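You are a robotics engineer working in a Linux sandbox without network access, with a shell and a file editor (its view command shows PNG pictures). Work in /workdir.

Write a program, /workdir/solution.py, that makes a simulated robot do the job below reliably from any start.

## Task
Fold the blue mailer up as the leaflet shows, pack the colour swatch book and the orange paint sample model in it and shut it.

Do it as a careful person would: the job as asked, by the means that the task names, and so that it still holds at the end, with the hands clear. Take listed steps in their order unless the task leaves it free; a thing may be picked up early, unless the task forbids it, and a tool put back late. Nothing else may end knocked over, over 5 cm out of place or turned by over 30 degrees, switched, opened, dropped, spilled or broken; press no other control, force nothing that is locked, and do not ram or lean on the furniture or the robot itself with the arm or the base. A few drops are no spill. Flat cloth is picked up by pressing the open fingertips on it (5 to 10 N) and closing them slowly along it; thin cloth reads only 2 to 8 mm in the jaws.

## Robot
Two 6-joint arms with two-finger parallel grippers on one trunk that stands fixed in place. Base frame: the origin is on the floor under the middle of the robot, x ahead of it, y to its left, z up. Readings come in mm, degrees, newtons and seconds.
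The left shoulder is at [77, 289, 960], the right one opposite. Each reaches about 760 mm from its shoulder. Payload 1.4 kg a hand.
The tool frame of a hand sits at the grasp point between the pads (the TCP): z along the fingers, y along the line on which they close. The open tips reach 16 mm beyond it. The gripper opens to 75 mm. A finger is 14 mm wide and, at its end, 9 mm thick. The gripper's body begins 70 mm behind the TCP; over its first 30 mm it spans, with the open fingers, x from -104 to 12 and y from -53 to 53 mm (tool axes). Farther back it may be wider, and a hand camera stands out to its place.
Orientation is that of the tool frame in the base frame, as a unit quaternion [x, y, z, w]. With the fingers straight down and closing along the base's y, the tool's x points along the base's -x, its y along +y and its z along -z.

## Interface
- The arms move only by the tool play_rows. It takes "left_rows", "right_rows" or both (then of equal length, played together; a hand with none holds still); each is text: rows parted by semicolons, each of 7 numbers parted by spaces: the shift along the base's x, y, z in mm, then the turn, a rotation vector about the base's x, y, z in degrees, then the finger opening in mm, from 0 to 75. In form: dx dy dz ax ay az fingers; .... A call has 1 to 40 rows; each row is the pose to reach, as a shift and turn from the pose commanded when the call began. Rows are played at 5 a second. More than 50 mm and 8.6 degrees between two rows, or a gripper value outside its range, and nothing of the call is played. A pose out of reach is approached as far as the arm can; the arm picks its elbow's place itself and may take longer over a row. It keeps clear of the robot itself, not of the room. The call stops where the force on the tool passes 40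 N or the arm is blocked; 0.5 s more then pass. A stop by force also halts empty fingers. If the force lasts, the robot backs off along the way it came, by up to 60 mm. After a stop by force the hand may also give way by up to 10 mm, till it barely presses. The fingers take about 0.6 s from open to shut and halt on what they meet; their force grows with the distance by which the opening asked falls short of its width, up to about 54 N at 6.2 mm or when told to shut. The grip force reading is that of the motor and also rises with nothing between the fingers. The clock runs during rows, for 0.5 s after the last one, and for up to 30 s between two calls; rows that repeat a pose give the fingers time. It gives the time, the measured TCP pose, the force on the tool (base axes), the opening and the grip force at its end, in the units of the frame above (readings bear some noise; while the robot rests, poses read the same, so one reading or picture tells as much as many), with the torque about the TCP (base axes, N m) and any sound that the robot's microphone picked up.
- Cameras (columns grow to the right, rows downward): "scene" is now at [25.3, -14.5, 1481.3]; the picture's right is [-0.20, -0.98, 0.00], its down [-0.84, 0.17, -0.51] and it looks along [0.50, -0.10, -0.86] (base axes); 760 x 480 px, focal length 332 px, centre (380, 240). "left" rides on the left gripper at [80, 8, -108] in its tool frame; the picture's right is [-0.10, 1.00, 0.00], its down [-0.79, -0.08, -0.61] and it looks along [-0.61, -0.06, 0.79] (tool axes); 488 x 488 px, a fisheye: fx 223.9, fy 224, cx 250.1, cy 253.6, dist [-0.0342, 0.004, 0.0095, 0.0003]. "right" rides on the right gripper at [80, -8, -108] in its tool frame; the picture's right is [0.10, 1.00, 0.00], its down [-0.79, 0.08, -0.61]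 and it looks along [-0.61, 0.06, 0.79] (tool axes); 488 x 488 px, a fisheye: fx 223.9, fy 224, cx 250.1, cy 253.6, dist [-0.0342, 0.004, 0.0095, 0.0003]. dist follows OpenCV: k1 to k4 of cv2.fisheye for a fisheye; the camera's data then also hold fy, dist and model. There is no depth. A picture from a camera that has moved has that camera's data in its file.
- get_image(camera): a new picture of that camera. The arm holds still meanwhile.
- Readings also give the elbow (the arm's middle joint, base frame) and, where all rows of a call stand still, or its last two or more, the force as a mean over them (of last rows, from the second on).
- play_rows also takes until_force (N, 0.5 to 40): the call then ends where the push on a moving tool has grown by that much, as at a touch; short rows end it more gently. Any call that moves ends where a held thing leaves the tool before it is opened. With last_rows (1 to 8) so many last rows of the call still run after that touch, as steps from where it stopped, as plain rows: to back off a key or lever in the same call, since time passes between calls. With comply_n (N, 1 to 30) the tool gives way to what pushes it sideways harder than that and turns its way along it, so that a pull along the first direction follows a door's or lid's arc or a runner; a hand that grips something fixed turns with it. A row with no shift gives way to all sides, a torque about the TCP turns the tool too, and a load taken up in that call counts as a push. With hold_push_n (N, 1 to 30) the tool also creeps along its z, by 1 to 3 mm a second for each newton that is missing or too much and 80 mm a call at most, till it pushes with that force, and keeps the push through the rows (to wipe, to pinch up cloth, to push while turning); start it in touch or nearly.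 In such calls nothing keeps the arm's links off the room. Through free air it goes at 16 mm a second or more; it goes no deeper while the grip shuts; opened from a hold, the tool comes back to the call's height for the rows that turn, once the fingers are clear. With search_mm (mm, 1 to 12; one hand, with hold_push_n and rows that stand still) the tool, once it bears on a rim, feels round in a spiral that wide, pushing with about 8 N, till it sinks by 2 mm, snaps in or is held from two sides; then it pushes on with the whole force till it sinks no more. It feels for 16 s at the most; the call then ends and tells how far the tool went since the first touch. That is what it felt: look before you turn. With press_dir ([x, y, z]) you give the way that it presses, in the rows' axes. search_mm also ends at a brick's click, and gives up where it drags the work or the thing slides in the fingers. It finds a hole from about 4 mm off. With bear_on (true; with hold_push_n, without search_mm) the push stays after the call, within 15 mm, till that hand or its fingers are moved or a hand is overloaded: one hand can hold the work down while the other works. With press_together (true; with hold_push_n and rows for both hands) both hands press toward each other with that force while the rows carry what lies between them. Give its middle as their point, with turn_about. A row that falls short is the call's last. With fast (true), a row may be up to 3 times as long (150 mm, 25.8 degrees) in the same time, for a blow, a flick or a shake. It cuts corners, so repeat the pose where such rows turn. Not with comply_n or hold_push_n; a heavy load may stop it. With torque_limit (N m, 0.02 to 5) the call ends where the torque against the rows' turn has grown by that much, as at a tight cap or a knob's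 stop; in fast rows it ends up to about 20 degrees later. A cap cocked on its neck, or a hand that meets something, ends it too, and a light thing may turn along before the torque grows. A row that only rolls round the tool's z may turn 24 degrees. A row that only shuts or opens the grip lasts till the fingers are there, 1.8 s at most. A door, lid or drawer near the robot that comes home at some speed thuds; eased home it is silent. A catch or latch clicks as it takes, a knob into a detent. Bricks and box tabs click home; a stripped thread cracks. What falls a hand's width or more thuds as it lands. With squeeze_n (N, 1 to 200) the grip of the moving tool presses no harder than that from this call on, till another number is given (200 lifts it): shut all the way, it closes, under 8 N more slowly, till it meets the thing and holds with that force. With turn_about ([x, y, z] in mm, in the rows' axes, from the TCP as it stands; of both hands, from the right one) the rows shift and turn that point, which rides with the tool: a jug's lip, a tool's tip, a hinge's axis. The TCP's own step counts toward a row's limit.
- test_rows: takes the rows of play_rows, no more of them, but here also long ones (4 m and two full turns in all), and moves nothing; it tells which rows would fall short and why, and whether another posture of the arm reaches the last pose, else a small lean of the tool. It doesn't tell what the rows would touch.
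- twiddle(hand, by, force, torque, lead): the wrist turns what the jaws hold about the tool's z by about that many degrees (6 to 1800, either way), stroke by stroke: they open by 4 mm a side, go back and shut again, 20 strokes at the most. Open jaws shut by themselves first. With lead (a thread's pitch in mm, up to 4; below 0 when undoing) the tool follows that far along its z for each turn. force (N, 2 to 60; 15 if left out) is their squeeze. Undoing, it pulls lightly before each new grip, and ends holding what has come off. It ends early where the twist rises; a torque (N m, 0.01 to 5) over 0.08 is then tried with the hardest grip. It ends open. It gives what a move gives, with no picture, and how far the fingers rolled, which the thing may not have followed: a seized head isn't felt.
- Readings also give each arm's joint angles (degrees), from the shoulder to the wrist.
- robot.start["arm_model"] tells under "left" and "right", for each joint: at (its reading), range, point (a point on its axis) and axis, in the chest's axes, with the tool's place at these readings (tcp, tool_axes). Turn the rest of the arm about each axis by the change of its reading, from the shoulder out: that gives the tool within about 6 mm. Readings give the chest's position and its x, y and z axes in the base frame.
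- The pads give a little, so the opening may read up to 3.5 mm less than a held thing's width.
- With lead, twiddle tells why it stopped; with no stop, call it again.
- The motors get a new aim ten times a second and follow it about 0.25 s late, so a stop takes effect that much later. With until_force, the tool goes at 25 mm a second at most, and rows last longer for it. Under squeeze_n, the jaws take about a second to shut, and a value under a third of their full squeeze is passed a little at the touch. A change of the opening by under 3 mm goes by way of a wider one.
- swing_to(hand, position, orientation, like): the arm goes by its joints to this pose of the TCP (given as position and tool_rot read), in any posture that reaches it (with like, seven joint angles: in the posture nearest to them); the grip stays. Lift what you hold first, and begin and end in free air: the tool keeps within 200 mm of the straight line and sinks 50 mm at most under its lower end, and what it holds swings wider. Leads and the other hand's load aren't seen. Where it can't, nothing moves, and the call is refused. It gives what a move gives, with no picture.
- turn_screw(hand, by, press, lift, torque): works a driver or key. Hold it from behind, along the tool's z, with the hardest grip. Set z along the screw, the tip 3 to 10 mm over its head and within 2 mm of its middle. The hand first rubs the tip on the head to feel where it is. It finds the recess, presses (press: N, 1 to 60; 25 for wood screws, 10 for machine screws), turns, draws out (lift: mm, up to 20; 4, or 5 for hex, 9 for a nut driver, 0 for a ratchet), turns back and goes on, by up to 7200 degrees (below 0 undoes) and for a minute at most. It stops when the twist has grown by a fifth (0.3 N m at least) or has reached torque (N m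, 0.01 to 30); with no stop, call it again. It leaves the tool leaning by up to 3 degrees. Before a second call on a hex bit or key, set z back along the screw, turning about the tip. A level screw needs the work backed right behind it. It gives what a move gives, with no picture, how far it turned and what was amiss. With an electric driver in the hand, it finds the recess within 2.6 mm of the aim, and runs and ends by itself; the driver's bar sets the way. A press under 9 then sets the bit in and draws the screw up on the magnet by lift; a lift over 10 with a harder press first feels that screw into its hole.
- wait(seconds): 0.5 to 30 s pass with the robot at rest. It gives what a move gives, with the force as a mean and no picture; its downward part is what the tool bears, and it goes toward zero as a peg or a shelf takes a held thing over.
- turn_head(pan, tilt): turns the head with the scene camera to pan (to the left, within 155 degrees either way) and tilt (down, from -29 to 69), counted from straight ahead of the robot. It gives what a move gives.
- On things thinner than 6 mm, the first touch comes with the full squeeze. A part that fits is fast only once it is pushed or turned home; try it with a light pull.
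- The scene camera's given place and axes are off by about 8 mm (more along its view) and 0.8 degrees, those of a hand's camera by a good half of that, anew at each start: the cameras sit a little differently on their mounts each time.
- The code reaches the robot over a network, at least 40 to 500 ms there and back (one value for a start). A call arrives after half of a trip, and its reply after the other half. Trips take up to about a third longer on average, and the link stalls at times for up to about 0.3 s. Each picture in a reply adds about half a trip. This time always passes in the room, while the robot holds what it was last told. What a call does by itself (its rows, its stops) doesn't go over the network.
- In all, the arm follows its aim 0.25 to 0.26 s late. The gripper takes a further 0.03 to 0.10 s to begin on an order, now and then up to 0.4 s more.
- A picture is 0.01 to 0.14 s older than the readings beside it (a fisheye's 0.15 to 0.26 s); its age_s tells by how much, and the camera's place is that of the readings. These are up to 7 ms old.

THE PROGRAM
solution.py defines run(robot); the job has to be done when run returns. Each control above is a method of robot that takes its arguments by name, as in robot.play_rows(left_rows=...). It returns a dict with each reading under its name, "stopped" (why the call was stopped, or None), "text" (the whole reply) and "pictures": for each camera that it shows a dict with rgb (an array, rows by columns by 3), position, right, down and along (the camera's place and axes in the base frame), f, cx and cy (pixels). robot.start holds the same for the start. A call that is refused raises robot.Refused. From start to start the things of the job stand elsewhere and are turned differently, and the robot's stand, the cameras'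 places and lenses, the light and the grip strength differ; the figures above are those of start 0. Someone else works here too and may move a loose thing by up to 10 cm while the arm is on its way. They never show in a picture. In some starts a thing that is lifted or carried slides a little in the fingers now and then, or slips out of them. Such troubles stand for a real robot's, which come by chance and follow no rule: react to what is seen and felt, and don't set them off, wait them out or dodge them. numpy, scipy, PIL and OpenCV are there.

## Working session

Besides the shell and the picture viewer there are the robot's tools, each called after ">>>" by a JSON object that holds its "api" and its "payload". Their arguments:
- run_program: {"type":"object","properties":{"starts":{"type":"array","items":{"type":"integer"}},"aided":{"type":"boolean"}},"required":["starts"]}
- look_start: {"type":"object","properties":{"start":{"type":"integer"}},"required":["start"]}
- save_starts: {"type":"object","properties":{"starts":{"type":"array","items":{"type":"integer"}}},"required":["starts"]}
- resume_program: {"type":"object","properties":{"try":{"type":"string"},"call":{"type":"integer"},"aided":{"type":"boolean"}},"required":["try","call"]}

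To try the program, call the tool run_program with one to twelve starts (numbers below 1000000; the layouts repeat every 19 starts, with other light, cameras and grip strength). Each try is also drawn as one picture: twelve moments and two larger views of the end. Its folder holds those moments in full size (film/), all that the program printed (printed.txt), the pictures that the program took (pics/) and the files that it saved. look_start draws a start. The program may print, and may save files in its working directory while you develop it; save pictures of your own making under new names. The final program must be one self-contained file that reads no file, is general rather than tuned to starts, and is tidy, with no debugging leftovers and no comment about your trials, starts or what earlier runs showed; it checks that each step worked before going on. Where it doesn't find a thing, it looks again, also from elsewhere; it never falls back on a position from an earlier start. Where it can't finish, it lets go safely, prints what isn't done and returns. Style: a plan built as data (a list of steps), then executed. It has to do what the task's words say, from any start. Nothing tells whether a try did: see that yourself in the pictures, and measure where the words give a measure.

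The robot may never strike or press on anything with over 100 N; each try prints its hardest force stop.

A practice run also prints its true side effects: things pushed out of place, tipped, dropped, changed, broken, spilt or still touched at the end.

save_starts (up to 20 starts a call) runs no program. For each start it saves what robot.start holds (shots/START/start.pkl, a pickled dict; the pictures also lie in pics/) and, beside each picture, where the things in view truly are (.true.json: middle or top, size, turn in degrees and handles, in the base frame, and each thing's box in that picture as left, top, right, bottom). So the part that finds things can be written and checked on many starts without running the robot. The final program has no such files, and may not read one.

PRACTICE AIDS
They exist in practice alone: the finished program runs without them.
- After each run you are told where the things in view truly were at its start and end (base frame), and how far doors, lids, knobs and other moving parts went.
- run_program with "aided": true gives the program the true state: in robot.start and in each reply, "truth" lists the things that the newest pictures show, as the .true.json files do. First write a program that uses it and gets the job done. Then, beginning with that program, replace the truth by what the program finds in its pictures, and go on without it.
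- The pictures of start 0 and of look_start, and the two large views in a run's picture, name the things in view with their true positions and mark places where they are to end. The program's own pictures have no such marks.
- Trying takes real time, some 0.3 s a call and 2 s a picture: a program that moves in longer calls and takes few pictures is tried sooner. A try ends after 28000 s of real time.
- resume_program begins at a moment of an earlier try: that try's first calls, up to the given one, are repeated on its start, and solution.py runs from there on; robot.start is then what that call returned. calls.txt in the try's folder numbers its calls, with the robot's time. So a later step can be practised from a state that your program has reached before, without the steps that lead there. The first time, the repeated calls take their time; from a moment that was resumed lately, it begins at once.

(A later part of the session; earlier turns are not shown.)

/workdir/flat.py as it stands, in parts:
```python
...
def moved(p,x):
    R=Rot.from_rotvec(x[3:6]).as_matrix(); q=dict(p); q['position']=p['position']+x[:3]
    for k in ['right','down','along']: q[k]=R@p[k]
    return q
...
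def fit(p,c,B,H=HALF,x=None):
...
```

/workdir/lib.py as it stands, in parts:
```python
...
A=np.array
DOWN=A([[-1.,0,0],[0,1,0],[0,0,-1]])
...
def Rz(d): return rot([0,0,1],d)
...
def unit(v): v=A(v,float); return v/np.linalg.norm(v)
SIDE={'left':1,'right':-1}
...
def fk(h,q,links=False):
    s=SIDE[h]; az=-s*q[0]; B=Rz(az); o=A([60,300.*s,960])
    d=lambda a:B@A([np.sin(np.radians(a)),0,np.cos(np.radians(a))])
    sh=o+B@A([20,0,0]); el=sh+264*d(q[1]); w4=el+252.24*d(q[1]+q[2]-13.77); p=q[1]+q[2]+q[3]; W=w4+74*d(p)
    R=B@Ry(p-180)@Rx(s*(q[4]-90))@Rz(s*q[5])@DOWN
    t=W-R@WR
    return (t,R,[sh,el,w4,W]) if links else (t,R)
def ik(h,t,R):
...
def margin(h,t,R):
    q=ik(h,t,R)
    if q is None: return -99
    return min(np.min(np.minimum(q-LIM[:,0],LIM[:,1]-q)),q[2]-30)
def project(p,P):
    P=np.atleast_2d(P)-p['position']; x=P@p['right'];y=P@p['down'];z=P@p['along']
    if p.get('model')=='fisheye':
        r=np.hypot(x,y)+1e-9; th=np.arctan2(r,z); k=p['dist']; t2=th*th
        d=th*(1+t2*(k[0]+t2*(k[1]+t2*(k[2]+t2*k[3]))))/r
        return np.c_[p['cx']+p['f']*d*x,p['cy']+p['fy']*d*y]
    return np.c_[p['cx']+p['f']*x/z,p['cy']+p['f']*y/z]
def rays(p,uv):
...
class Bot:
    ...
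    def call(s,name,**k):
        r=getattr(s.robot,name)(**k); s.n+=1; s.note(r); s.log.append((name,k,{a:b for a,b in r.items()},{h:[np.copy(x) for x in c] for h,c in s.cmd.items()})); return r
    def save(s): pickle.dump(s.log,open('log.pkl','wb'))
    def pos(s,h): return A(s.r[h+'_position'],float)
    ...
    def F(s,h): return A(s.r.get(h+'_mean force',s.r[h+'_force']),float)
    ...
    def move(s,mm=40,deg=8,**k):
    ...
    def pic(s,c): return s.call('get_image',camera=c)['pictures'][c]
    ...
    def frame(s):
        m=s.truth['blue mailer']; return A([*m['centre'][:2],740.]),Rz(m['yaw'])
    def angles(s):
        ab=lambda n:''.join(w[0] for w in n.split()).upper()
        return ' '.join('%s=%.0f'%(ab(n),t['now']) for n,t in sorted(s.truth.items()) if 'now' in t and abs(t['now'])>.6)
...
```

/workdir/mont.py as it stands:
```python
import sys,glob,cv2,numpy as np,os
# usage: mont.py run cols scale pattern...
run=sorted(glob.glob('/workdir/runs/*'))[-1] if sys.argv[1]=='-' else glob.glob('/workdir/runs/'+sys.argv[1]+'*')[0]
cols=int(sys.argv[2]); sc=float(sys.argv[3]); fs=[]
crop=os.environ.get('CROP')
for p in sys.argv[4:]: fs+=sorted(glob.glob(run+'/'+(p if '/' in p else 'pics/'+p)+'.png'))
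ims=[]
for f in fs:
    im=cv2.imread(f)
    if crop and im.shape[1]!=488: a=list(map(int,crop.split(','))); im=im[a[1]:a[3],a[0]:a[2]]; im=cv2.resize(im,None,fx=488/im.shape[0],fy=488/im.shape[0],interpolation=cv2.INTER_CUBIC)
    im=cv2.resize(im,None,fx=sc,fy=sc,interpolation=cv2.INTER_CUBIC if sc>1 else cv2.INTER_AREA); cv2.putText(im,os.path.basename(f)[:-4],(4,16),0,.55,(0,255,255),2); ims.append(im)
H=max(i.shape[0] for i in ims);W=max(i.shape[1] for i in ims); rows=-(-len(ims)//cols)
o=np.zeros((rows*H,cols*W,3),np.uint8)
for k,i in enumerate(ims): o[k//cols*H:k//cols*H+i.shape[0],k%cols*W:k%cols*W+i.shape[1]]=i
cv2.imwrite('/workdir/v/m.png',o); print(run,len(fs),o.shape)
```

View /workdir/v/m.png

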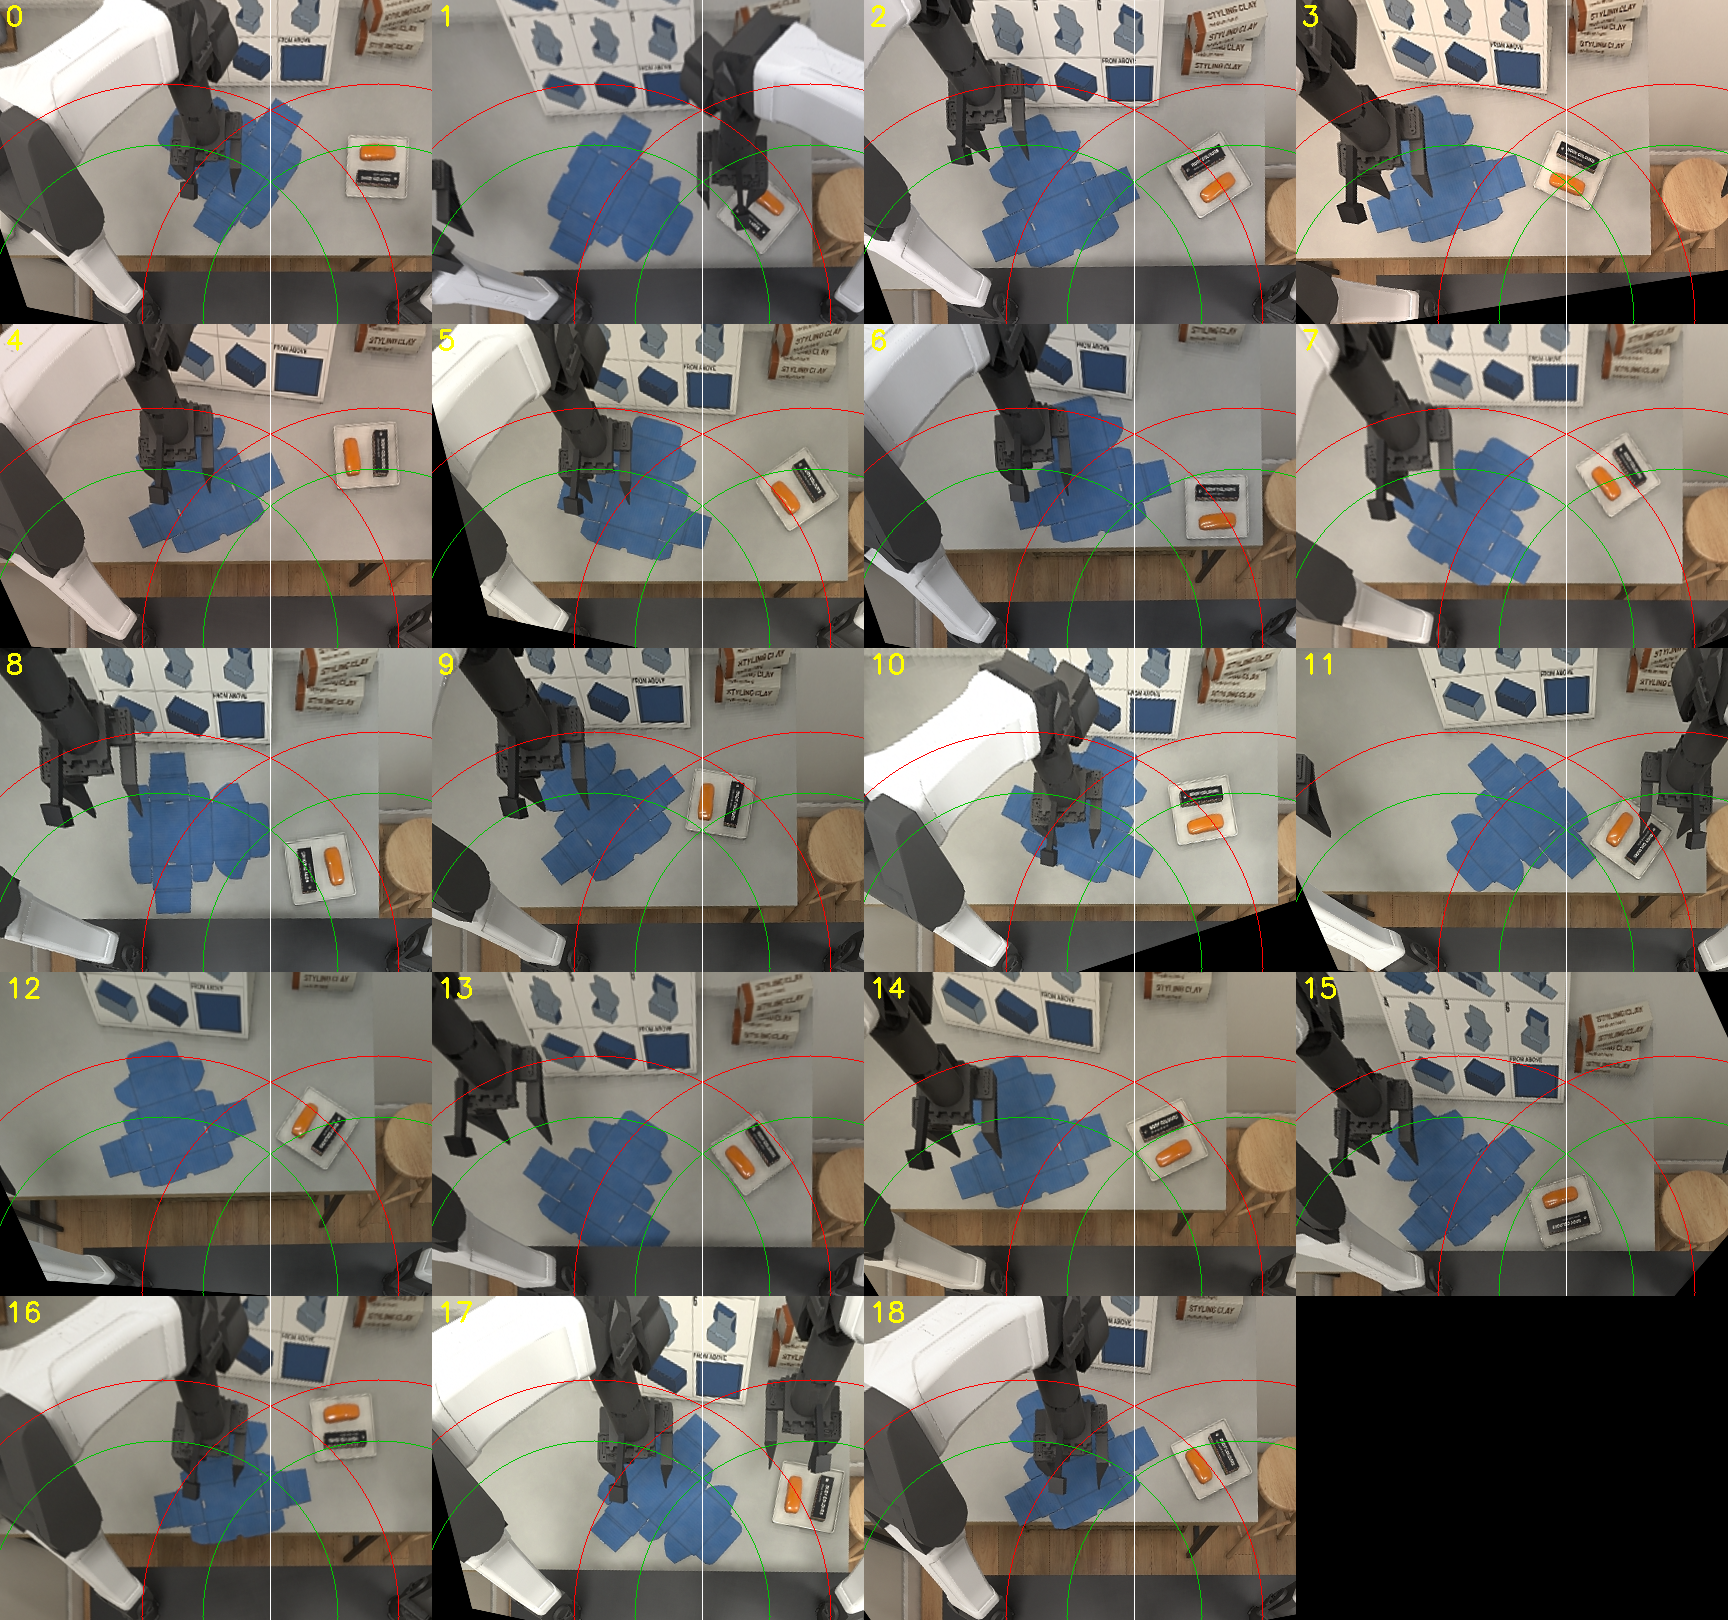

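```bash
cd /workdir && cat > xp.py <<'EOF'
"""experiment helpers on top of lib: poses in the blank's frame, corrected by joint offsets"""
from flat import *
def tool(z,y):
    z=unit(z); y=unit(A(y,float)-z*(z@A(y,float))); return np.c_[np.cross(y,z),y,z]
class X(Bot):
    def __init__(s,robot):
        super().__init__(robot); s.dq={h:np.zeros(6) for h in SIDE}; s.dz={h:0 for h in SIDE}
    def upd(s): s.c,s.B=s.frame()
    def calib(s,h):
        p=s.pic(h); s.upd(); x,n,rms,d=fit(p,s.c,s.B); q=moved(p,x); dR=Rot.from_rotvec(x[3:]).as_matrix()
        t,R=s.pos(h),s.R(h); tt=q['position']+dR@(t-p['position']); s.dq[h]=ik(h,tt,dR@R)-ik(h,t,R)
        print('calib',h,n,'%.2f'%rms,tt-t,s.dq[h])
    def W(s,h,tip,R,g=None,off=(0,0,16)):
        """blank-frame tip pose -> commanded pose"""
        R=s.B@R; p=s.c+s.B@A(tip,float)-R@A(off,float)+[0,0,s.dz[h]]; q=ik(h,p,R)
        if q is None or margin(h,p,R)<0: print('!! reach',h,tip,q)
        if q is None: return p,R,g
        return (*fk(h,q-s.dq[h]),g)
    def tip(s,h,off=(0,0,16)):
        p,R=fk(h,ik(h,s.pos(h),s.R(h))+s.dq[h]); return s.B.T@(p+R@A(off,float)-s.c-[0,0,s.dz[h]])
    def go(s,h,pts,tag=None,**k):
        r=s.move(**{h:[s.W(h,*w) for w in pts]},**k)
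        if tag is not None: print('%3d'%s.n,tag,h,'tip',s.tip(h),'want',A(pts[-1][0],float),'F',s.B.T@s.F(h),'op',s.r[h+'_opening'],'|',s.angles())
        return r
    def look(s,*cams,tag=''):
        for c in cams: s.pic(c)
        m=s.truth['blue mailer']; print('%3d'%s.n,tag,'box',m['centre'],m['yaw'],m['tilt'],'|',s.angles())
EOF
cat > solution.py <<'EOF'
import sys; sys.path.insert(0,'/workdir')
from xp import *
def run(robot):
    b=X(robot); b.upd(); L,R='left','right'
    b.call('turn_head',pan=5,tilt=60)
    D=tool([0,0,-1],[-1,0,0])
    b.move(right=[([330,-300,930],DOWN,0)])
    b.go(L,[([0,0,80],D,70)]); b.calib(L)
    b.go(L,[([0,0,15],D,70),([0,0,-7],D,70)],mm=10,tag='press')
    b.c=A([380,60,740.]); b.B=Rz(-90)
    b.go(L,[([0,0,-7],D,70),([0,0,-7],D,70)],mm=15,deg=3,tag='drag')
    b.go(L,[([0,0,70],D,0)],tag='up'); b.calib(L); b.look()
    H=tool([-.4,0,-1],[0,1,0])
    b.go(L,[([-60,-120,70],D,0)])
    b.go(R,[([150,0,70],H,0)]); b.calib(R)
    b.go(R,[([130,0,15],H,0),([130,0,-10],H,0)],mm=10,tag='hold')
    t=np.radians(25); S=tool([0,np.sin(t),-np.cos(t)],[0,-1,0])
    b.go(L,[([-50,-125,50],S,0)]); b.calib(L)
    b.go(L,[([-50,-125,10],S,0),([-50,-125,-4],S,0)],mm=10,tag='down'); b.look(L)
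    b.go(L,[([-50,-104,-3],S,0)],mm=4,tag='push'); b.look(L)
    for y,z in [(-104,5),(-104,12),(-100,20),(-92,30),(-80,38),(-65,42),(-54,45)]:
        b.go(L,[([-50,y,z],S,0)],mm=4,tag='arc'); b.look(L)
    for y,z in [(-54,45),(-40,45),(-28,42),(-15,32)]:
        b.go(L,[([-50,y,z],S,0)],mm=6,tag='over')
        b.go(L,[([-50,-90,45],S,0),([-50,-120,45],S,0)],mm=10,tag='back'); b.look(L)
    b.call('wait',seconds=10); b.look(L)
    b.save()
EOF
```

```text
(no output)
```

>>> {"api": "run_program", "payload": {"starts": [5], "aided": true}}

```text
start 5: the program ran to its end; ended at 71 s after 46 calls; force stops 0; side effects: none; picture: runs/005_start5/film.png
truly, at the start (base frame, mm): blue mailer middle [428.0, 197.0, 741.0], turned -106.0 degrees; colour swatch book middle [508.0, -290.0, 752.0], turned -148.0 degrees; blue mailer inside top [432.0, 196.0, 743.0], turned -106.0 degrees; orange paint sample model middle [466.0, -227.0, 753.0], turned -143.0 degrees; blue mailer front wall middle [350.0, 219.0, 741.0], turned to 0.0 degrees (shut 90.0, open 0.0); blue mailer right front ear middle [321.0, 116.0, 741.0], turned to -0.0 degrees (shut 90.0, open 0.0); blue mailer right outer wall middle [395.0, 82.0, 741.0], turned to -0.0 degrees (shut 90.0, open 0.0); blue mailer left front ear middle [380.0, 322.0, 741.0], turned to -0.0 degrees (shut 90.0, open 0.0); blue mailer right wall top middle [386.0, 50.0, 741.0], turned to -0.0 degrees (shut 90.0, open 0.0); blue mailer back wall middle [507.0, 174.0, 741.0], turned to -0.0 degrees (shut 90.0, open 0.0); blue mailer left outer wall middle [461.0, 311.0, 741.0], turned to -0.0 degrees (shut 90.0, open 0.0); blue mailer right inner wall middle [377.0, 18.0, 741.0], turned to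 -0.0 degrees (shut 90.0, open 0.0); blue mailer right back ear middle [476.0, 71.0, 741.0], turned to 0.0 degrees (shut 90.0, open 0.0); blue mailer left wall top middle [470.0, 344.0, 741.0], turned to -0.0 degrees (shut 90.0, open 0.0); blue mailer left back ear middle [535.0, 278.0, 741.0], turned to 0.0 degrees (shut 90.0, open 0.0); blue mailer left inner wall middle [480.0, 375.0, 741.0], turned to -0.0 degrees (shut 90.0, open 0.0)
truly, at the end (base frame, mm): blue mailer middle [413.0, 164.0, 742.0], turned -103.0 degrees; colour swatch book middle [508.0, -290.0, 752.0], turned -148.0 degrees; blue mailer inside top [417.0, 163.0, 743.0], turned -103.0 degrees; orange paint sample model middle [466.0, -227.0, 753.0], turned -143.0 degrees; blue mailer front wall middle [334.0, 182.0, 742.0], turned to 0.1 degrees (shut 90.0, open 0.0); blue mailer right inner wall middle [372.0, -17.0, 742.0], turned to 0.0 degrees (shut 90.0, open 0.0); blue mailer left front ear middle [358.0, 287.0, 742.0], turned to 0.0 degrees (shut 90.0, open 0.0); blue mailer right wall top middle [380.0, 15.0, 742.0], turned to 0.2 degrees (shut 90.0, open 0.0); blue mailer right outer wall middle [387.0, 48.0, 742.0], turned to -0.0 degrees (shut 90.0, open 0.0); blue mailer right back ear middle [468.0, 42.0, 742.0], turned to 0.0 degrees (shut 90.0, open 0.0); blue mailer right front ear middle [311.0, 77.0, 742.0], turned to 0.0 degrees (shut 90.0, open 0.0); blue mailer left outer wall middle [439.0, 280.0, 742.0], turned to -0.0 degrees (shut 90.0, open 0.0); blue mailer left wall top middle [447.0, 313.0, 742.0], turned to 0.0 degrees (shut 90.0, open 0.0); blue mailer left inner wall middle [454.0, 346.0, 742.0], turned to 0.0 degrees (shut 90.0, open 0.0); blue mailer right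 lid wing middle [550.0, 32.0, 742.0], turned to 0.0 degrees (shut 90.0, open 0.0); blue mailer back wall middle [493.0, 146.0, 742.0], turned to -0.0 degrees (shut 90.0, open 0.0)
truly, parts that move: blue mailer front wall turns from 90 (shut) to 0 (open) degrees: 0 at the start, 0 to 0.1 on the way, 0.1 at the end; blue mailer right front ear turns from 90 (shut) to 0 (open) degrees: -0 at the start, -0 to -0 on the way, 0 at the end; blue mailer right outer wall turns from 90 (shut) to 0 (open) degrees: -0 at the start, -0 to -0 on the way, -0 at the end; blue mailer left front ear turns from 90 (shut) to 0 (open) degrees: -0 at the start, -0 to -0 on the way, 0 at the end; blue mailer right wall top turns from 90 (shut) to 0 (open) degrees: -0 at the start, -0 to 0.2 on the way, 0.2 at the end; blue mailer back wall turns from 90 (shut) to 0 (open) degrees: -0 at the start, -0 to -0 on the way, -0 at the end; blue mailer left outer wall turns from 90 (shut) to 0 (open) degrees: -0 at the start, -0 to -0 on the way, -0 at the end; blue mailer right inner wall turns from 90 (shut) to 0 (open) degrees: -0 at the start, -0 to -0 on the way, 0 at the end
 stopped: None
   extra {'right hand out of reach, approached as far as the arm can': 'row 1 (row 1: joint 6 at its end (1 is at the shoulder); short by 7.0 mm and 1.0 degrees)'}
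 12 hold right tip [204.3   4.6  84.4] want [130.   0. -10.] F [-1.7  1.6 -0.3] op 0.0 | 
calib left 175 0.24 [  0.2   5.4 -11.4] [-1.2  3.9  0.6 -4.2  0.  -2.4]
 15 down left tip [ -50.7 -124.1   -3.4] want [ -50. -125.   -4.] F [-1.1  0.3  1.7] op 0.0 | 
 16  box [413.0, 164.0, 742.0] -103.0 0 | 
 17 push left tip [ -50.6 -104.9   -2.8] want [ -50. -104.   -3.] F [ 0.4 -0.  -0.8] op 0.0 | 
 18  box [413.0, 164.0, 742.0] -103.0 0 | 
 19 arc left tip [ -50.1 -105.5    3.5] want [ -50. -104.    5.] F [-0.2  0.3 -0.6] op 0.0 | 
 20  box [413.0, 164.0, 742.0] -103.0 0 | 
 21 arc left tip [ -50.1 -105.7   10.3] want [ -50. -104.   12.] F [-0.3 -1.8 -0.8] op 0.0 | 
 22  box [413.0, 164.0, 742.0] -103.0 0 | 
 23 arc left tip [ -49.9 -102.3   18.6] want [ -50. -100.   20.] F [-0.2 -0.1 -1.1] op 0.0 | 
 24  box [413.0, 164.0, 742.0] -103.0 0 | 
 25 arc left tip [-49.5 -95.2  28. ] want [-50. -92.  30.] F [ 0.  -0.1 -0.8] op 0.0 | 
 26  box [413.0, 164.0, 742.0] -103.0 0 | 
 27 arc left tip [-49.1 -82.3  36.6] want [-50. -80.  38.] F [-0.1  0.4 -0.9] op 0.0 | 
 28  box [413.0, 164.0, 742.0] -103.0 0 | 
 29 arc left tip [-49.7 -65.   42.5] want [-50. -65.  42.] F [ 0.5 -1.3  0.1] op 0.0 | 
 30  box [413.0, 164.0, 742.0] -103.0 0 | 
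 31 arc left tip [-49.6 -54.2  45.4] want [-50. -54.  45.] F [-1.  -1.5 -0.8] op 0.0 | 
 32  box [413.0, 164.0, 742.0] -103.0 0 | 
 33 over left tip [-49.6 -54.2  45.4] want [-50. -54.  45.] F [-0.4 -1.2  0.3] op 0.0 | 
 34 back left tip [ -50.4 -119.2   44.3] want [ -50. -120.   45.] F [-0.4  1.8 -1.5] op 0.0 | 
 35  box [413.0, 164.0, 742.0] -103.0 0 | 
 36 over left tip [-50.6 -41.6  45.7] want [-50. -40.  45.] F [ 1.1 -1.7  0.4] op 0.0 | 
 37 back left tip [ -50.7 -118.8   44.8] want [ -50. -120.   45.] F [-0.1  2.1 -0.6] op 0.0 | 
 38  box [413.0, 164.0, 742.0] -103.0 0 | 
 39 over left tip [-49.5 -29.1  42.6] want [-50. -28.  42.] F [-0.2 -1.5 -0.2] op 0.0 | 
 40 back left tip [ -49.7 -119.1   43.6] want [ -50. -120.   45.] F [-1.7  3.5 -1. ] op 0.0 | 
 41  box [413.0, 164.0, 742.0] -103.0 0 | 
 42 over left tip [-50.4 -15.1  33. ] want [-50. -15.  32.] F [ 0.3 -0.9  0.6] op 0.0 | 
 43 back left tip [ -50.5 -118.2   46.2] want [ -50. -120.   45.] F [0.1 1.  0.2] op 0.0 | 
 44  box [413.0, 164.0, 742.0] -103.0 0 | 
 46  box [413.0, 164.0, 742.0] -103.0 0 |
```

```bash
cd /workdir && cat $(ls -d runs/* | tail -1)/printed.txt | cut -c1-200 | head -30; python3 mont.py - 5 0.7 '0[1-9]*_left'
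```

```text
calib left 187 0.38 [ 5.2  2.7 -5.6] [-0.1  1.5 -1.3 -0.1  0.9 -1.1]
  5 press left tip [-1.2  0.6 -3.1] want [ 0.  0. -7.] F [0.8 0.  0.2] op 69.5 | 
  6 drag left tip [-0.3  3.7 -1.8] want [ 0.  0. -7.] F [-2.2 -0.8 -0.2] op 69.5 | 
  7 up left tip [-2.1  0.8 65.9] want [ 0.  0. 70.] F [-0.8  0.1 -0.2] op 0.0 | 
calib left 203 0.33 [ 8.1  6.6 -8.5] [-0.7  1.5 -0.7 -0.8  1.3 -2. ]
  8  box [413.0, 164.0, 742.0] -103.0 0 | 
!! reach right [150, 0, 70] [ 35.7  28.4 114.3  20.6  75.8 140.8]
   stopped: None
   extra {'right hand out of reach, approached as far as the arm can': 'row 13 (row 13: joint 6 at its end (1 is at the shoulder); short by 26.0 mm and 8.0 degrees)'}
calib right 157 0.41 [-5.  -5.1  0.7] [ 0.5 -1.3  0.6  1.3  2.3 -0.7]
!! reach right [130, 0, 15] [ 37.7  39.1 112.3  11.4  76.4 142.8]
!! reach right [130, 0, -10] [ 37.7  43.3 112.4   7.1  76.4 142.8]
   stopped: None
   extra {'right hand out of reach, approached as far as the arm can': 'row 1 (row 1: joint 6 at its end (1 is at the shoulder); short by 7.0 mm and 1.0 degrees)'}
 12 hold right tip [204.3   4.6  84.4] want [130.   0. -10.] F [-1.7  1.6 -0.3] op 0.0 | 
calib left 175 0.24 [  0.2   5.4 -11.4] [-1.2  3.9  0.6 -4.2  0.  -2.4]
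 15 down left tip [ -50.7 -124.1   -3.4] want [ -50. -125.   -4.] F [-1.1  0.3  1.7] op 0.0 | 
 16  box [413.0, 164.0, 742.0] -103.0 0 | 
 17 push left tip [ -50.6 -104.9   -2.8] want [ -50. -104.   -3.] F [ 0.4 -0.  -0.8] op 0.0 | 
 18  box [413.0, 164.0, 742.0] -103.0 0 | 
 19 arc left tip [ -50.1 -105.5    3.5] want [ -50. -104.    5.] F [-0.2  0.3 -0.6] op 0.0 | 
 20  box [413.0, 164.0, 742.0] -103.0 0 | 
 21 arc left tip [ -50.1 -105.7   10.3] want [ -50. -104.   12.] F [-0.3 -1.8 -0.8] op 0.0 | 
 22  box [413.0, 164.0, 742.0] -103.0 0 | 
 23 arc left tip [ -49.9 -102.3   18.6] want [ -50. -100.   20.] F [-0.2 -0.1 -1.1] op 0.0 | 
 24  box [413.0, 164.0, 742.0] -103.0 0 | 
 25 arc left tip [-49.5 -95.2  28. ] want [-50. -92.  30.] F [ 0.  -0.1 -0.8] op 0.0 | 
 26  box [413.0, 164.0, 742.0] -103.0 0 | 
 27 arc left tip [-49.1 -82.3  36.6] want [-50. -80.  38.] F [-0.1  0.4 -0.9] op 0.0 | 
 28  box [413.0, 164.0, 742.0] -103.0 0 | 
/workdir/runs/005_start5 16 (1368, 1710, 3)
```

View /workdir/v/m.png

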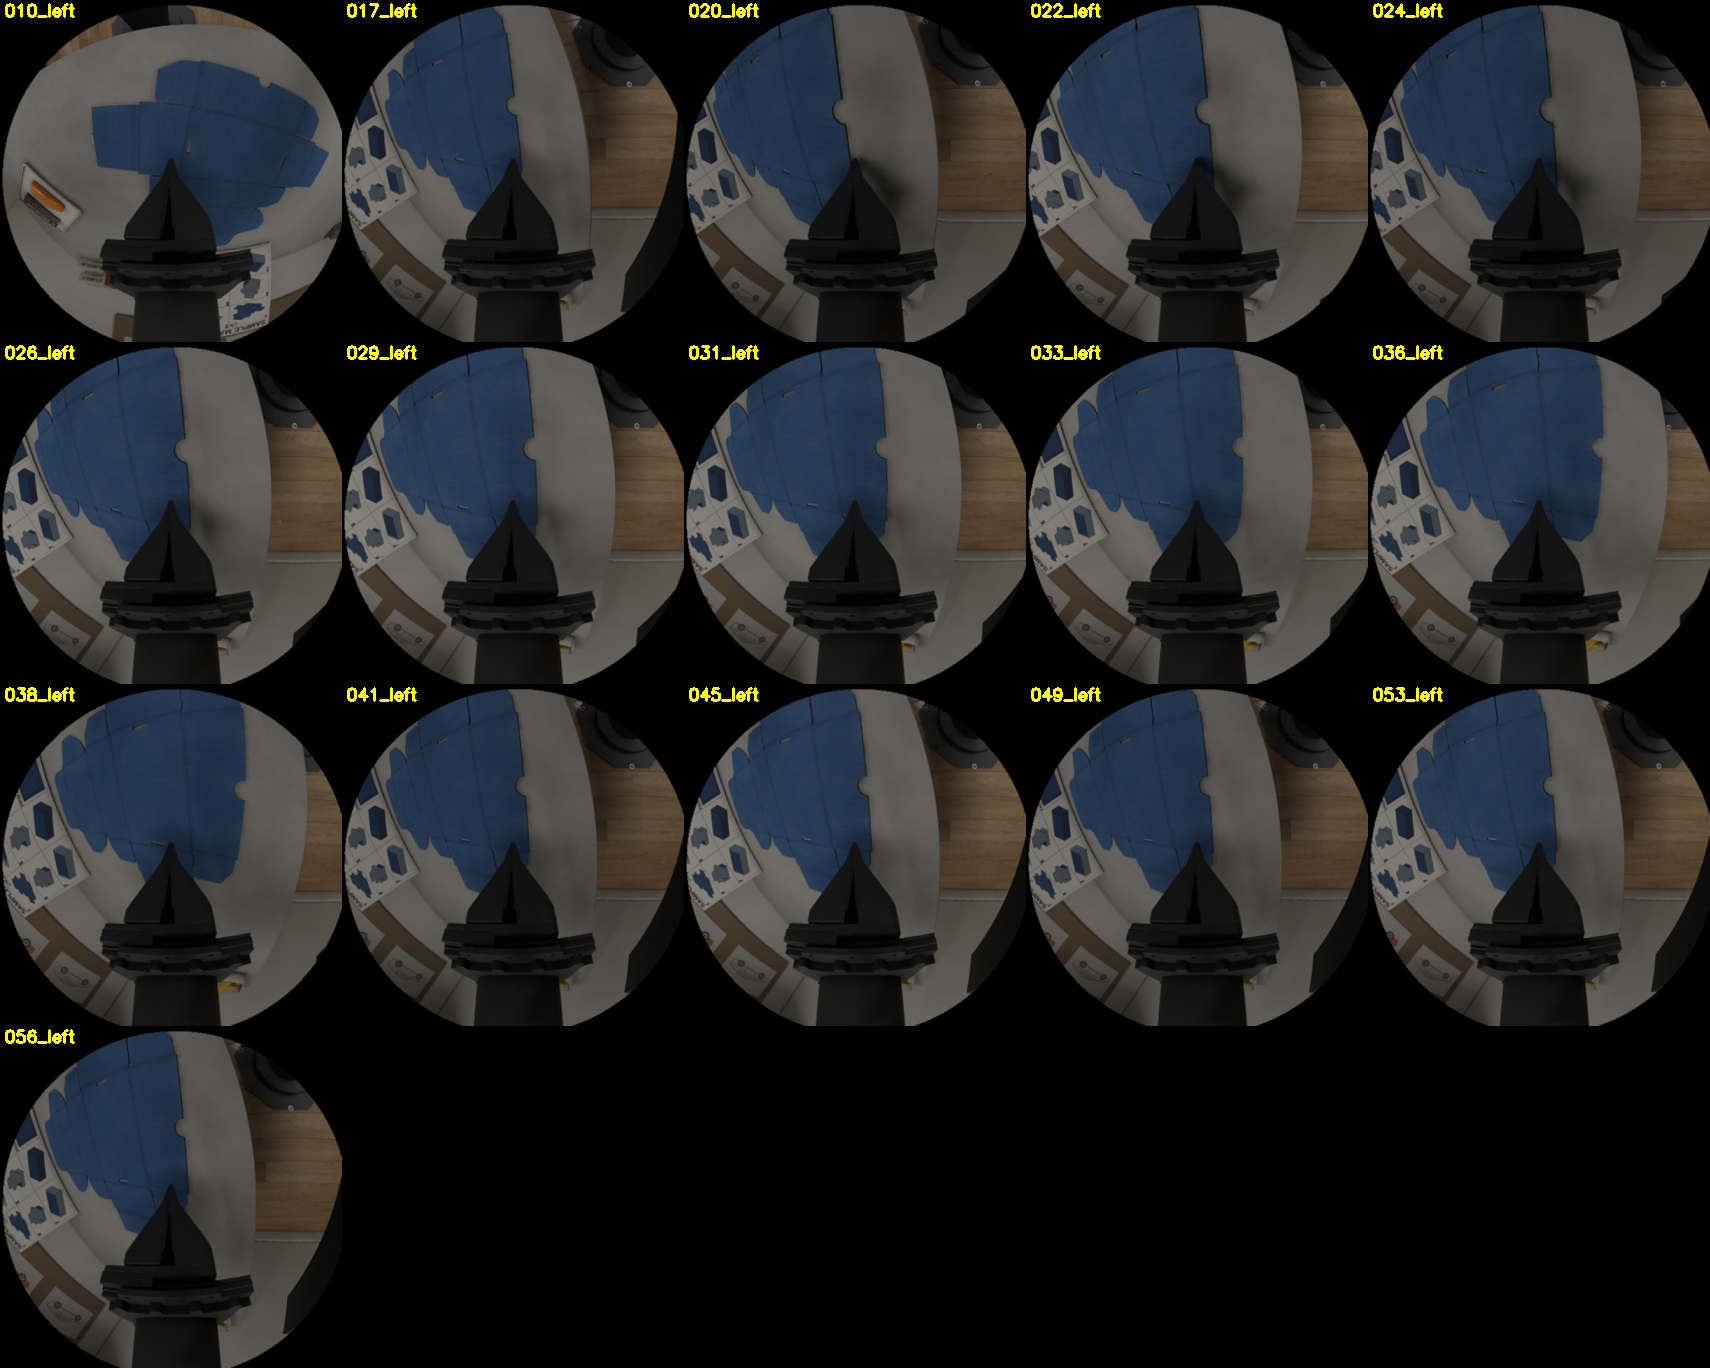

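```bash
cd /workdir && cat > /tmp/r.py <<'EOF'
import sys; sys.path.insert(0,'/workdir')
from lib import *
ims=[]
for i,h in [(1,'left'),(12,'left'),(11,'left'),(5,'left'),(3,'left'),(1,'right')]:
    s=pickle.load(open(f'shots/{i}/start.pkl','rb')); p=s['pictures'][h]
    R=Rot.from_quat(s[h+'_tool_rot']).as_matrix(); t=A(s[h+'_position'])
    im=(255*(p['rgb'][200:400,110:410,::-1]/255)**.5).astype(np.uint8); k=2.8
    im=cv2.resize(im,None,fx=k,fy=k,interpolation=cv2.INTER_CUBIC)
    for P in [(5,37.5,16),(5,-37.5,16),(-5,37.5,16),(-5,-37.5,16),(0,37.5,0),(0,-37.5,0)]:
        u=(project(p,t+R@A(P))[0]-[110,200]+.5)*k-.5; cv2.circle(im,(int(u[0]),int(u[1])),2,(0,0,255),-1)
    ims.append(im)
cv2.imwrite('v/m.png',np.vstack([np.hstack(ims[k*2:k*2+2]) for k in range(3)]))
EOF
python3 /tmp/r.py
```

```text
(no output)
```

View /workdir/v/m.png

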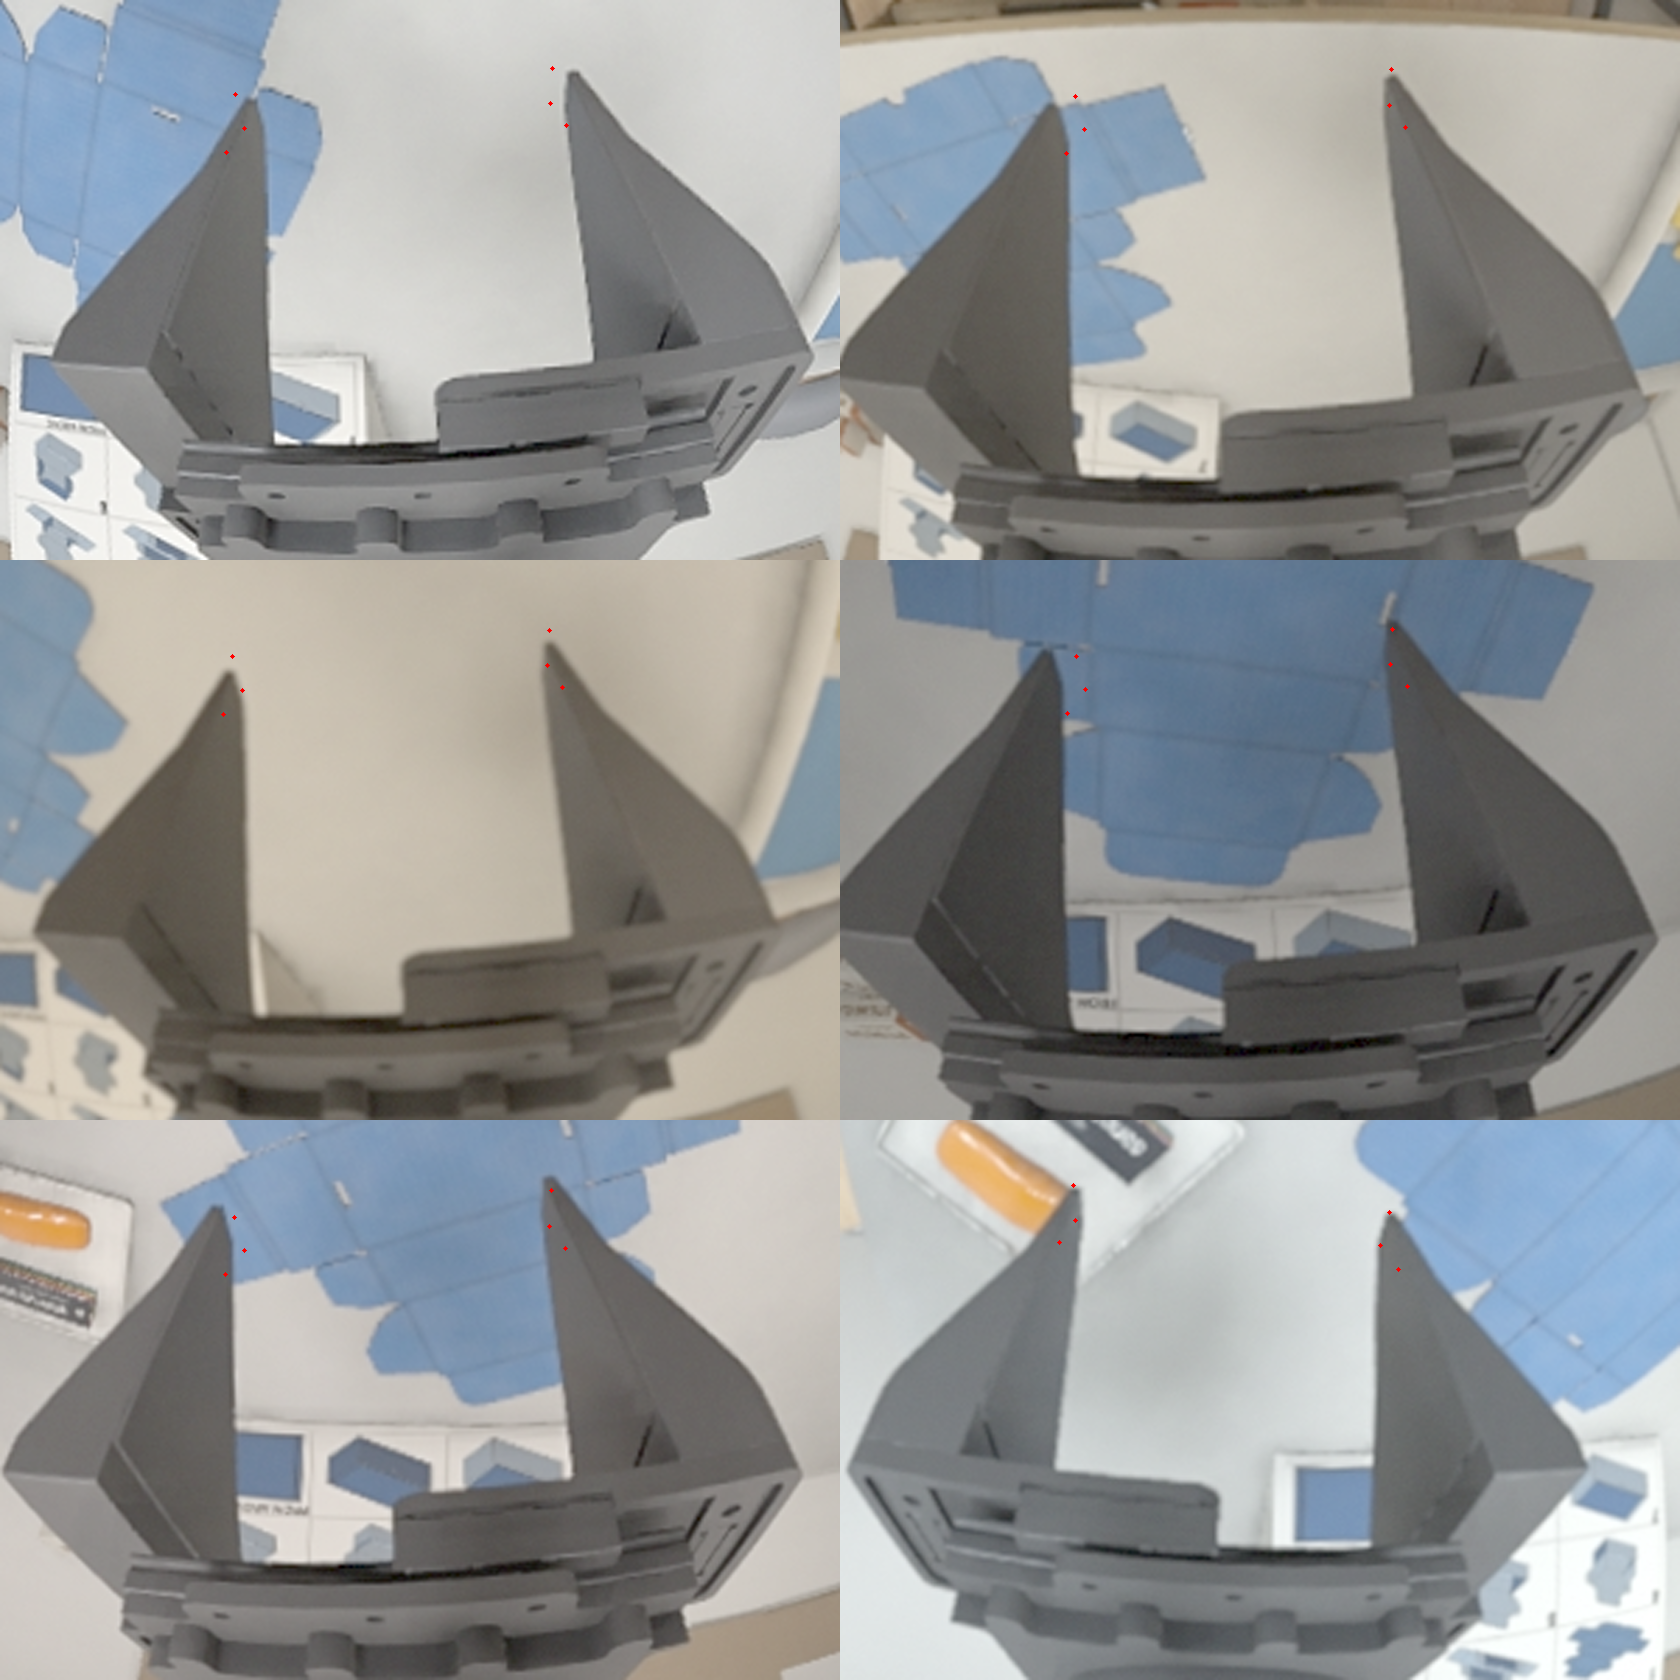

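```bash
cd /workdir && cat > fing.py <<'EOF'
from flat import *
NOM={}
for h,s in SIDE.items():
    al=unit([-.61,-.06*s,.79]); ri=unit([-.1*s,1,0]); ri=unit(ri-al*(al@ri))
    NOM[h]=dict(position=A([80,8.*s,-108]),right=ri,down=np.cross(al,ri),along=al)
# x0, tip thickness, knee (y,z), shoulder (y,z), corner (y,z), inner edge: x at the tip, x at z=-40
SH=A([5,2.5,7,-10,21,-40,21.5,-52,-4,-45.])
def fpoints(sh,g):
    P=[];T=[]
    for s in (1,-1):
        y=lambda d:s*(g/2+d)
        pl=[A([sh[0],y(sh[1]),16]),A([sh[0],y(sh[2]),sh[3]]),A([sh[0],y(sh[4]),sh[5]]),A([sh[0],y(sh[6]),sh[7]])]
        sg=[(pl[0],pl[1],10,s),(pl[1],pl[2],12,s),(pl[2],pl[3],5,s),(A([sh[9],y(0),-40]),A([sh[8],y(0),16]),14,s),(A([sh[8],y(0),16]),A([sh[0],y(0),16]),3,s),(A([sh[0],y(0),16]),pl[0],1,s)]
        for a,b,n,o in sg:
            for f in (np.arange(n)+.7)/(n+.4): P.append(a+(b-a)*f); T.append(unit(b-a)*o)
    return A(P),A(T)
def fedges(p,P,T,reach):
    im=np.log(p['rgb'].astype(np.float32).sum(2)+25); u=project(p,P); t=project(p,P+T*.3)-u
    n=np.c_[t[:,1],-t[:,0]]; n/=np.linalg.norm(n,axis=1)[:,None]
    s=np.arange(-reach-2,reach+2.01,.5); G=u[:,None]+s[None,:,None]*n[:,None]
    C=np.exp(map_coordinates(im,[G[...,1],G[...,0]],order=1)); dark=np.median(np.exp(map_coordinates(im,(u-n*3).T[::-1],order=1)))
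    g=(C[:,6:-2]+C[:,5:-3]-C[:,3:-5]-C[:,2:-6]); g=np.where((C[:,:-8]<dark*1.7)&(C[:,8:]>C[:,:-8]*1.35),g,0)
    k=g.argmax(1); i=np.arange(len(P)); good=(g[i,k]>dark*.4)&(k>0)&(k<g.shape[1]-1)
    k=np.clip(k,1,g.shape[1]-2); a,b,c=g[i,k-1],g[i,k],g[i,k+1]; d=s[4:-4][k]+.5*np.clip(.5*(a-c)/(a-2*b+c-1e-6),-.5,.5)
    return u+n*d[:,None],n,good
def mount(p,h,g,sh=SH,x=None):
    p={**p,**NOM[h]}; P,T=fpoints(sh,g); x=np.zeros(6) if x is None else x
    for reach in [16,10,5,3,2]:
        e,n,ok=fedges(moved(p,x),P,T,reach)
        f=lambda x:np.r_[np.sum((project(moved(p,x),P[ok])-e[ok])*n[ok],1)/.5,x[:3]/4,x[3:]/.008]
        x=least_squares(f,x,loss='soft_l1',f_scale=max(1,reach/4),x_scale=[1,1,1,.003,.003,.003]).x
    return x,ok.sum(),np.median(abs(f(x)))*.74,(p,e,n,ok)
EOF
cat > /tmp/f.py <<'EOF'
import sys; sys.path.insert(0,'/workdir')
from fing import *
import fing
D=[]
for i in range(19):
    s=pickle.load(open(f'shots/{i}/start.pkl','rb'))
    for h in SIDE: D.append((i,h,s['pictures'][h],s[h+'_opening']))
p={**D[3][2],**NOM['right']}
def bp(u,v,ax,val):
    d=rays(p,[((u-840+.5)/2.8-.5+110,(v-1120+.5)/2.8-.5+200)])[0]; return p['position']+d*(val-p['position'][ax])/d[ax]
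for u in [(1073,1190),(1022,1255),(890,1370),(850,1468),(1388,1214),(1432,1288),(1548,1392),(1587,1462)]: print(bp(*u,0,5))
print(bp(1082,1225,1,-37.5),bp(1056,1460,1,-37.5),bp(1380,1245,1,37.5),bp(1372,1545,1,37.5))
sh=SH.copy()
for it in range(4):
    res=[mount(p,h,75,sh) for i,h,p,g in D]
    use=[r for r in res if r[1]>60]
    def f(v):
        P,T=fpoints(v[:10],75); out=[]
        for k,(x,_,_,(p,e,n,ok)) in enumerate(use):
            x=v[10+6*k:16+6*k]; out+=[np.sum((project(moved(p,x),P[ok])-e[ok])*n[ok],1)/.5,x[:3]/4,x[3:]/.008]
        return np.concatenate(out)
    v=least_squares(f,np.r_[sh,np.concatenate([r[0] for r in use])],loss='soft_l1',x_scale=np.r_[np.ones(10),np.tile([1,1,1,.003,.003,.003],len(use))],max_nfev=12).x
    sh=v[:10]; X=v[10:].reshape(-1,6); print(len(use),np.round(sh,2).tolist(),X.mean(0)*[1,1,1,57,57,57],X.std(0)*[1,1,1,57,57,57])
for (i,h,p,g),r in zip(D,res):
    if h=='left': print(i,h,r[1],'%.2f'%r[2],r[0]*[1,1,1,57,57,57])
EOF
python3 /tmp/f.py
```

```text
[  5. -38.  15.]
[  5.  -43.1 -11.1]
[  5.  -58.4 -45.3]
[  5.  -57.6 -65.8]
[ 5.  36.7 16.2]
[  5.   40.8 -11.3]
[  5.   58.  -39.9]
[  5.   60.3 -56.4]
[ -8.6 -37.5  20.7] [-42.5 -37.5 -26.7] [-5.4 37.5 18. ] [-49.   37.5 -41.6]
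38 [6.7, 2.58, 7.29, -10.8, 19.59, -40.63, 24.99, -82.17, -6.33, -45.31] [ 0.2  0.   1.8 -0.1  0.2 -0. ] [3.7 2.5 4.5 0.2 0.2 0.2]
38 [6.88, 2.53, 7.28, -11.14, 21.49, -45.43, 19.2, -23.4, -6.59, -44.92] [ 0.2 -0.   1.8 -0.1  0.2 -0.1] [3.8 2.5 4.5 0.2 0.2 0.2]
38 [6.9, 2.52, 7.28, -11.13, 22.56, -48.08, 19.45, -31.53, -6.61, -44.92] [ 0.2  0.   1.8 -0.1  0.2 -0. ] [3.8 2.5 4.5 0.3 0.2 0.2]
38 [6.9, 2.52, 7.28, -11.16, 20.99, -44.3, 15.94, -10.63, -6.62, -44.92] [ 0.2 -0.   1.8 -0.1  0.2 -0.1] [3.8 2.5 4.5 0.2 0.2 0.2]
0 left 78 0.18 [1.6 2.1 2.6 0.1 0.1 0.2]
1 left 79 0.14 [ 3.2 -3.6 -2.1  0.2  0.3  0.2]
2 left 79 0.17 [-5.1  1.7  8.9  0.1  0.2 -0.1]
3 left 79 0.15 [-2.4  2.1  0.8 -0.1  0.1  0.1]
4 left 79 0.12 [ 1.4 -1.4  4.6  0.1 -0.   0.1]
5 left 79 0.19 [-5.1  3.3  6.1  0.2  0.4  0.1]
6 left 79 0.14 [-1.1 -0.3  6.3  0.   0.1  0.3]
7 left 76 0.12 [-2.3 -1.6  2.5  0.1  0.4  0.2]
8 left 79 0.16 [-3.1 -1.7  4.5  0.1  0.2  0.1]
9 left 78 0.12 [ 6.3  0.1 -5.4  0.2  0.1 -0.1]
10 left 79 0.14 [ 2.4  1.1 -0.3 -0.2 -0.1  0. ]
11 left 79 0.16 [ 5.2  1.6 -0.5 -0.1  0.4  0.3]
12 left 78 0.19 [-0.9  4.1  5.7  0.6  0.3  0.1]
13 left 79 0.13 [-3.  -0.7  3.1 -0.   0.5 -0. ]
14 left 79 0.16 [-1.7 -1.   2.1 -0.1 -0.4  0.1]
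15 left 76 0.13 [ 4.  -0.5  3.7 -0.2  0.5  0.4]
16 left 77 0.17 [ 2.3 -2.3  4.  -0.1  0.1  0.2]
17 left 78 0.16 [ 0.2  0.2 -1.3 -0.1  0.3 -0.3]
18 left 78 0.12 [ 4.4 -6.7 -3.7  0.4  0.2 -0.1]
```

```bash
cd /workdir && python3 - <<'EOF'
s=open('fing.py').read()
s=s.replace("SH=A([5,2.5,7,-10,21,-40,21.5,-52,-4,-45.])","SH=A([6.9,2.52,7.28,-11.16,20.2,-42.3,0,0,-6.6,-44.9])").replace("(pl[2],pl[3],5,s),","")
open('fing.py','w').write(s)
s=open('xp.py').read()
s=s.replace("from flat import *","from fing import *")
a=s.index("    def calib(");b=s.index("    def W(")
s=s[:a]+'''    def calib(s,h):
        p=s.pic(h); s.upd(); x,n,rms,d=fit(p,s.c,s.B); q=moved(p,x)
        if h not in s.mnt:
            m=mount(p,h,s.r[h+'_opening']); s.mnt[h]=moved(NOM[h],m[0]); print('mount',h,m[0]*[1,1,1,57,57,57],m[1],'%.2f'%m[2])
        m=s.mnt[h]; ax=lambda p:np.c_[p['right'],p['down'],p['along']]
        Rt=ax(q)@ax(m).T; tt=q['position']-Rt@m['position']
        t,R=s.pos(h),s.R(h); s.dq[h]=ik(h,tt,Rt)-ik(h,t,R)
        print('calib',h,n,'%.2f'%rms,tt-t,s.dq[h])
'''+s[b:]
s=s.replace("s.dz={h:0 for h in SIDE}","s.dz={h:0 for h in SIDE}; s.mnt={}")
open('xp.py','w').write(s)
s=open('solution.py').read()
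s=s.replace("H=tool([-.4,0,-1],[0,1,0])","H=tool([-.4,0,-1],[0,-1,0])").replace("[150,0,70],H,0)","[150,0,70],H,75)").replace("[0,0,-7]","[0,0,-10]").replace("[0,0,80],D,70","[0,0,80],D,75").replace("([-50,-125,-4],S,0)","([-50,-125,-7],S,0)").replace("[-50,-104,-3]","[-50,-102,-5]").replace("[(-104,5),(-104,12),","[(-102,5),(-102,12),")
open('solution.py','w').write(s)
EOF
```

```text
(no output)
```

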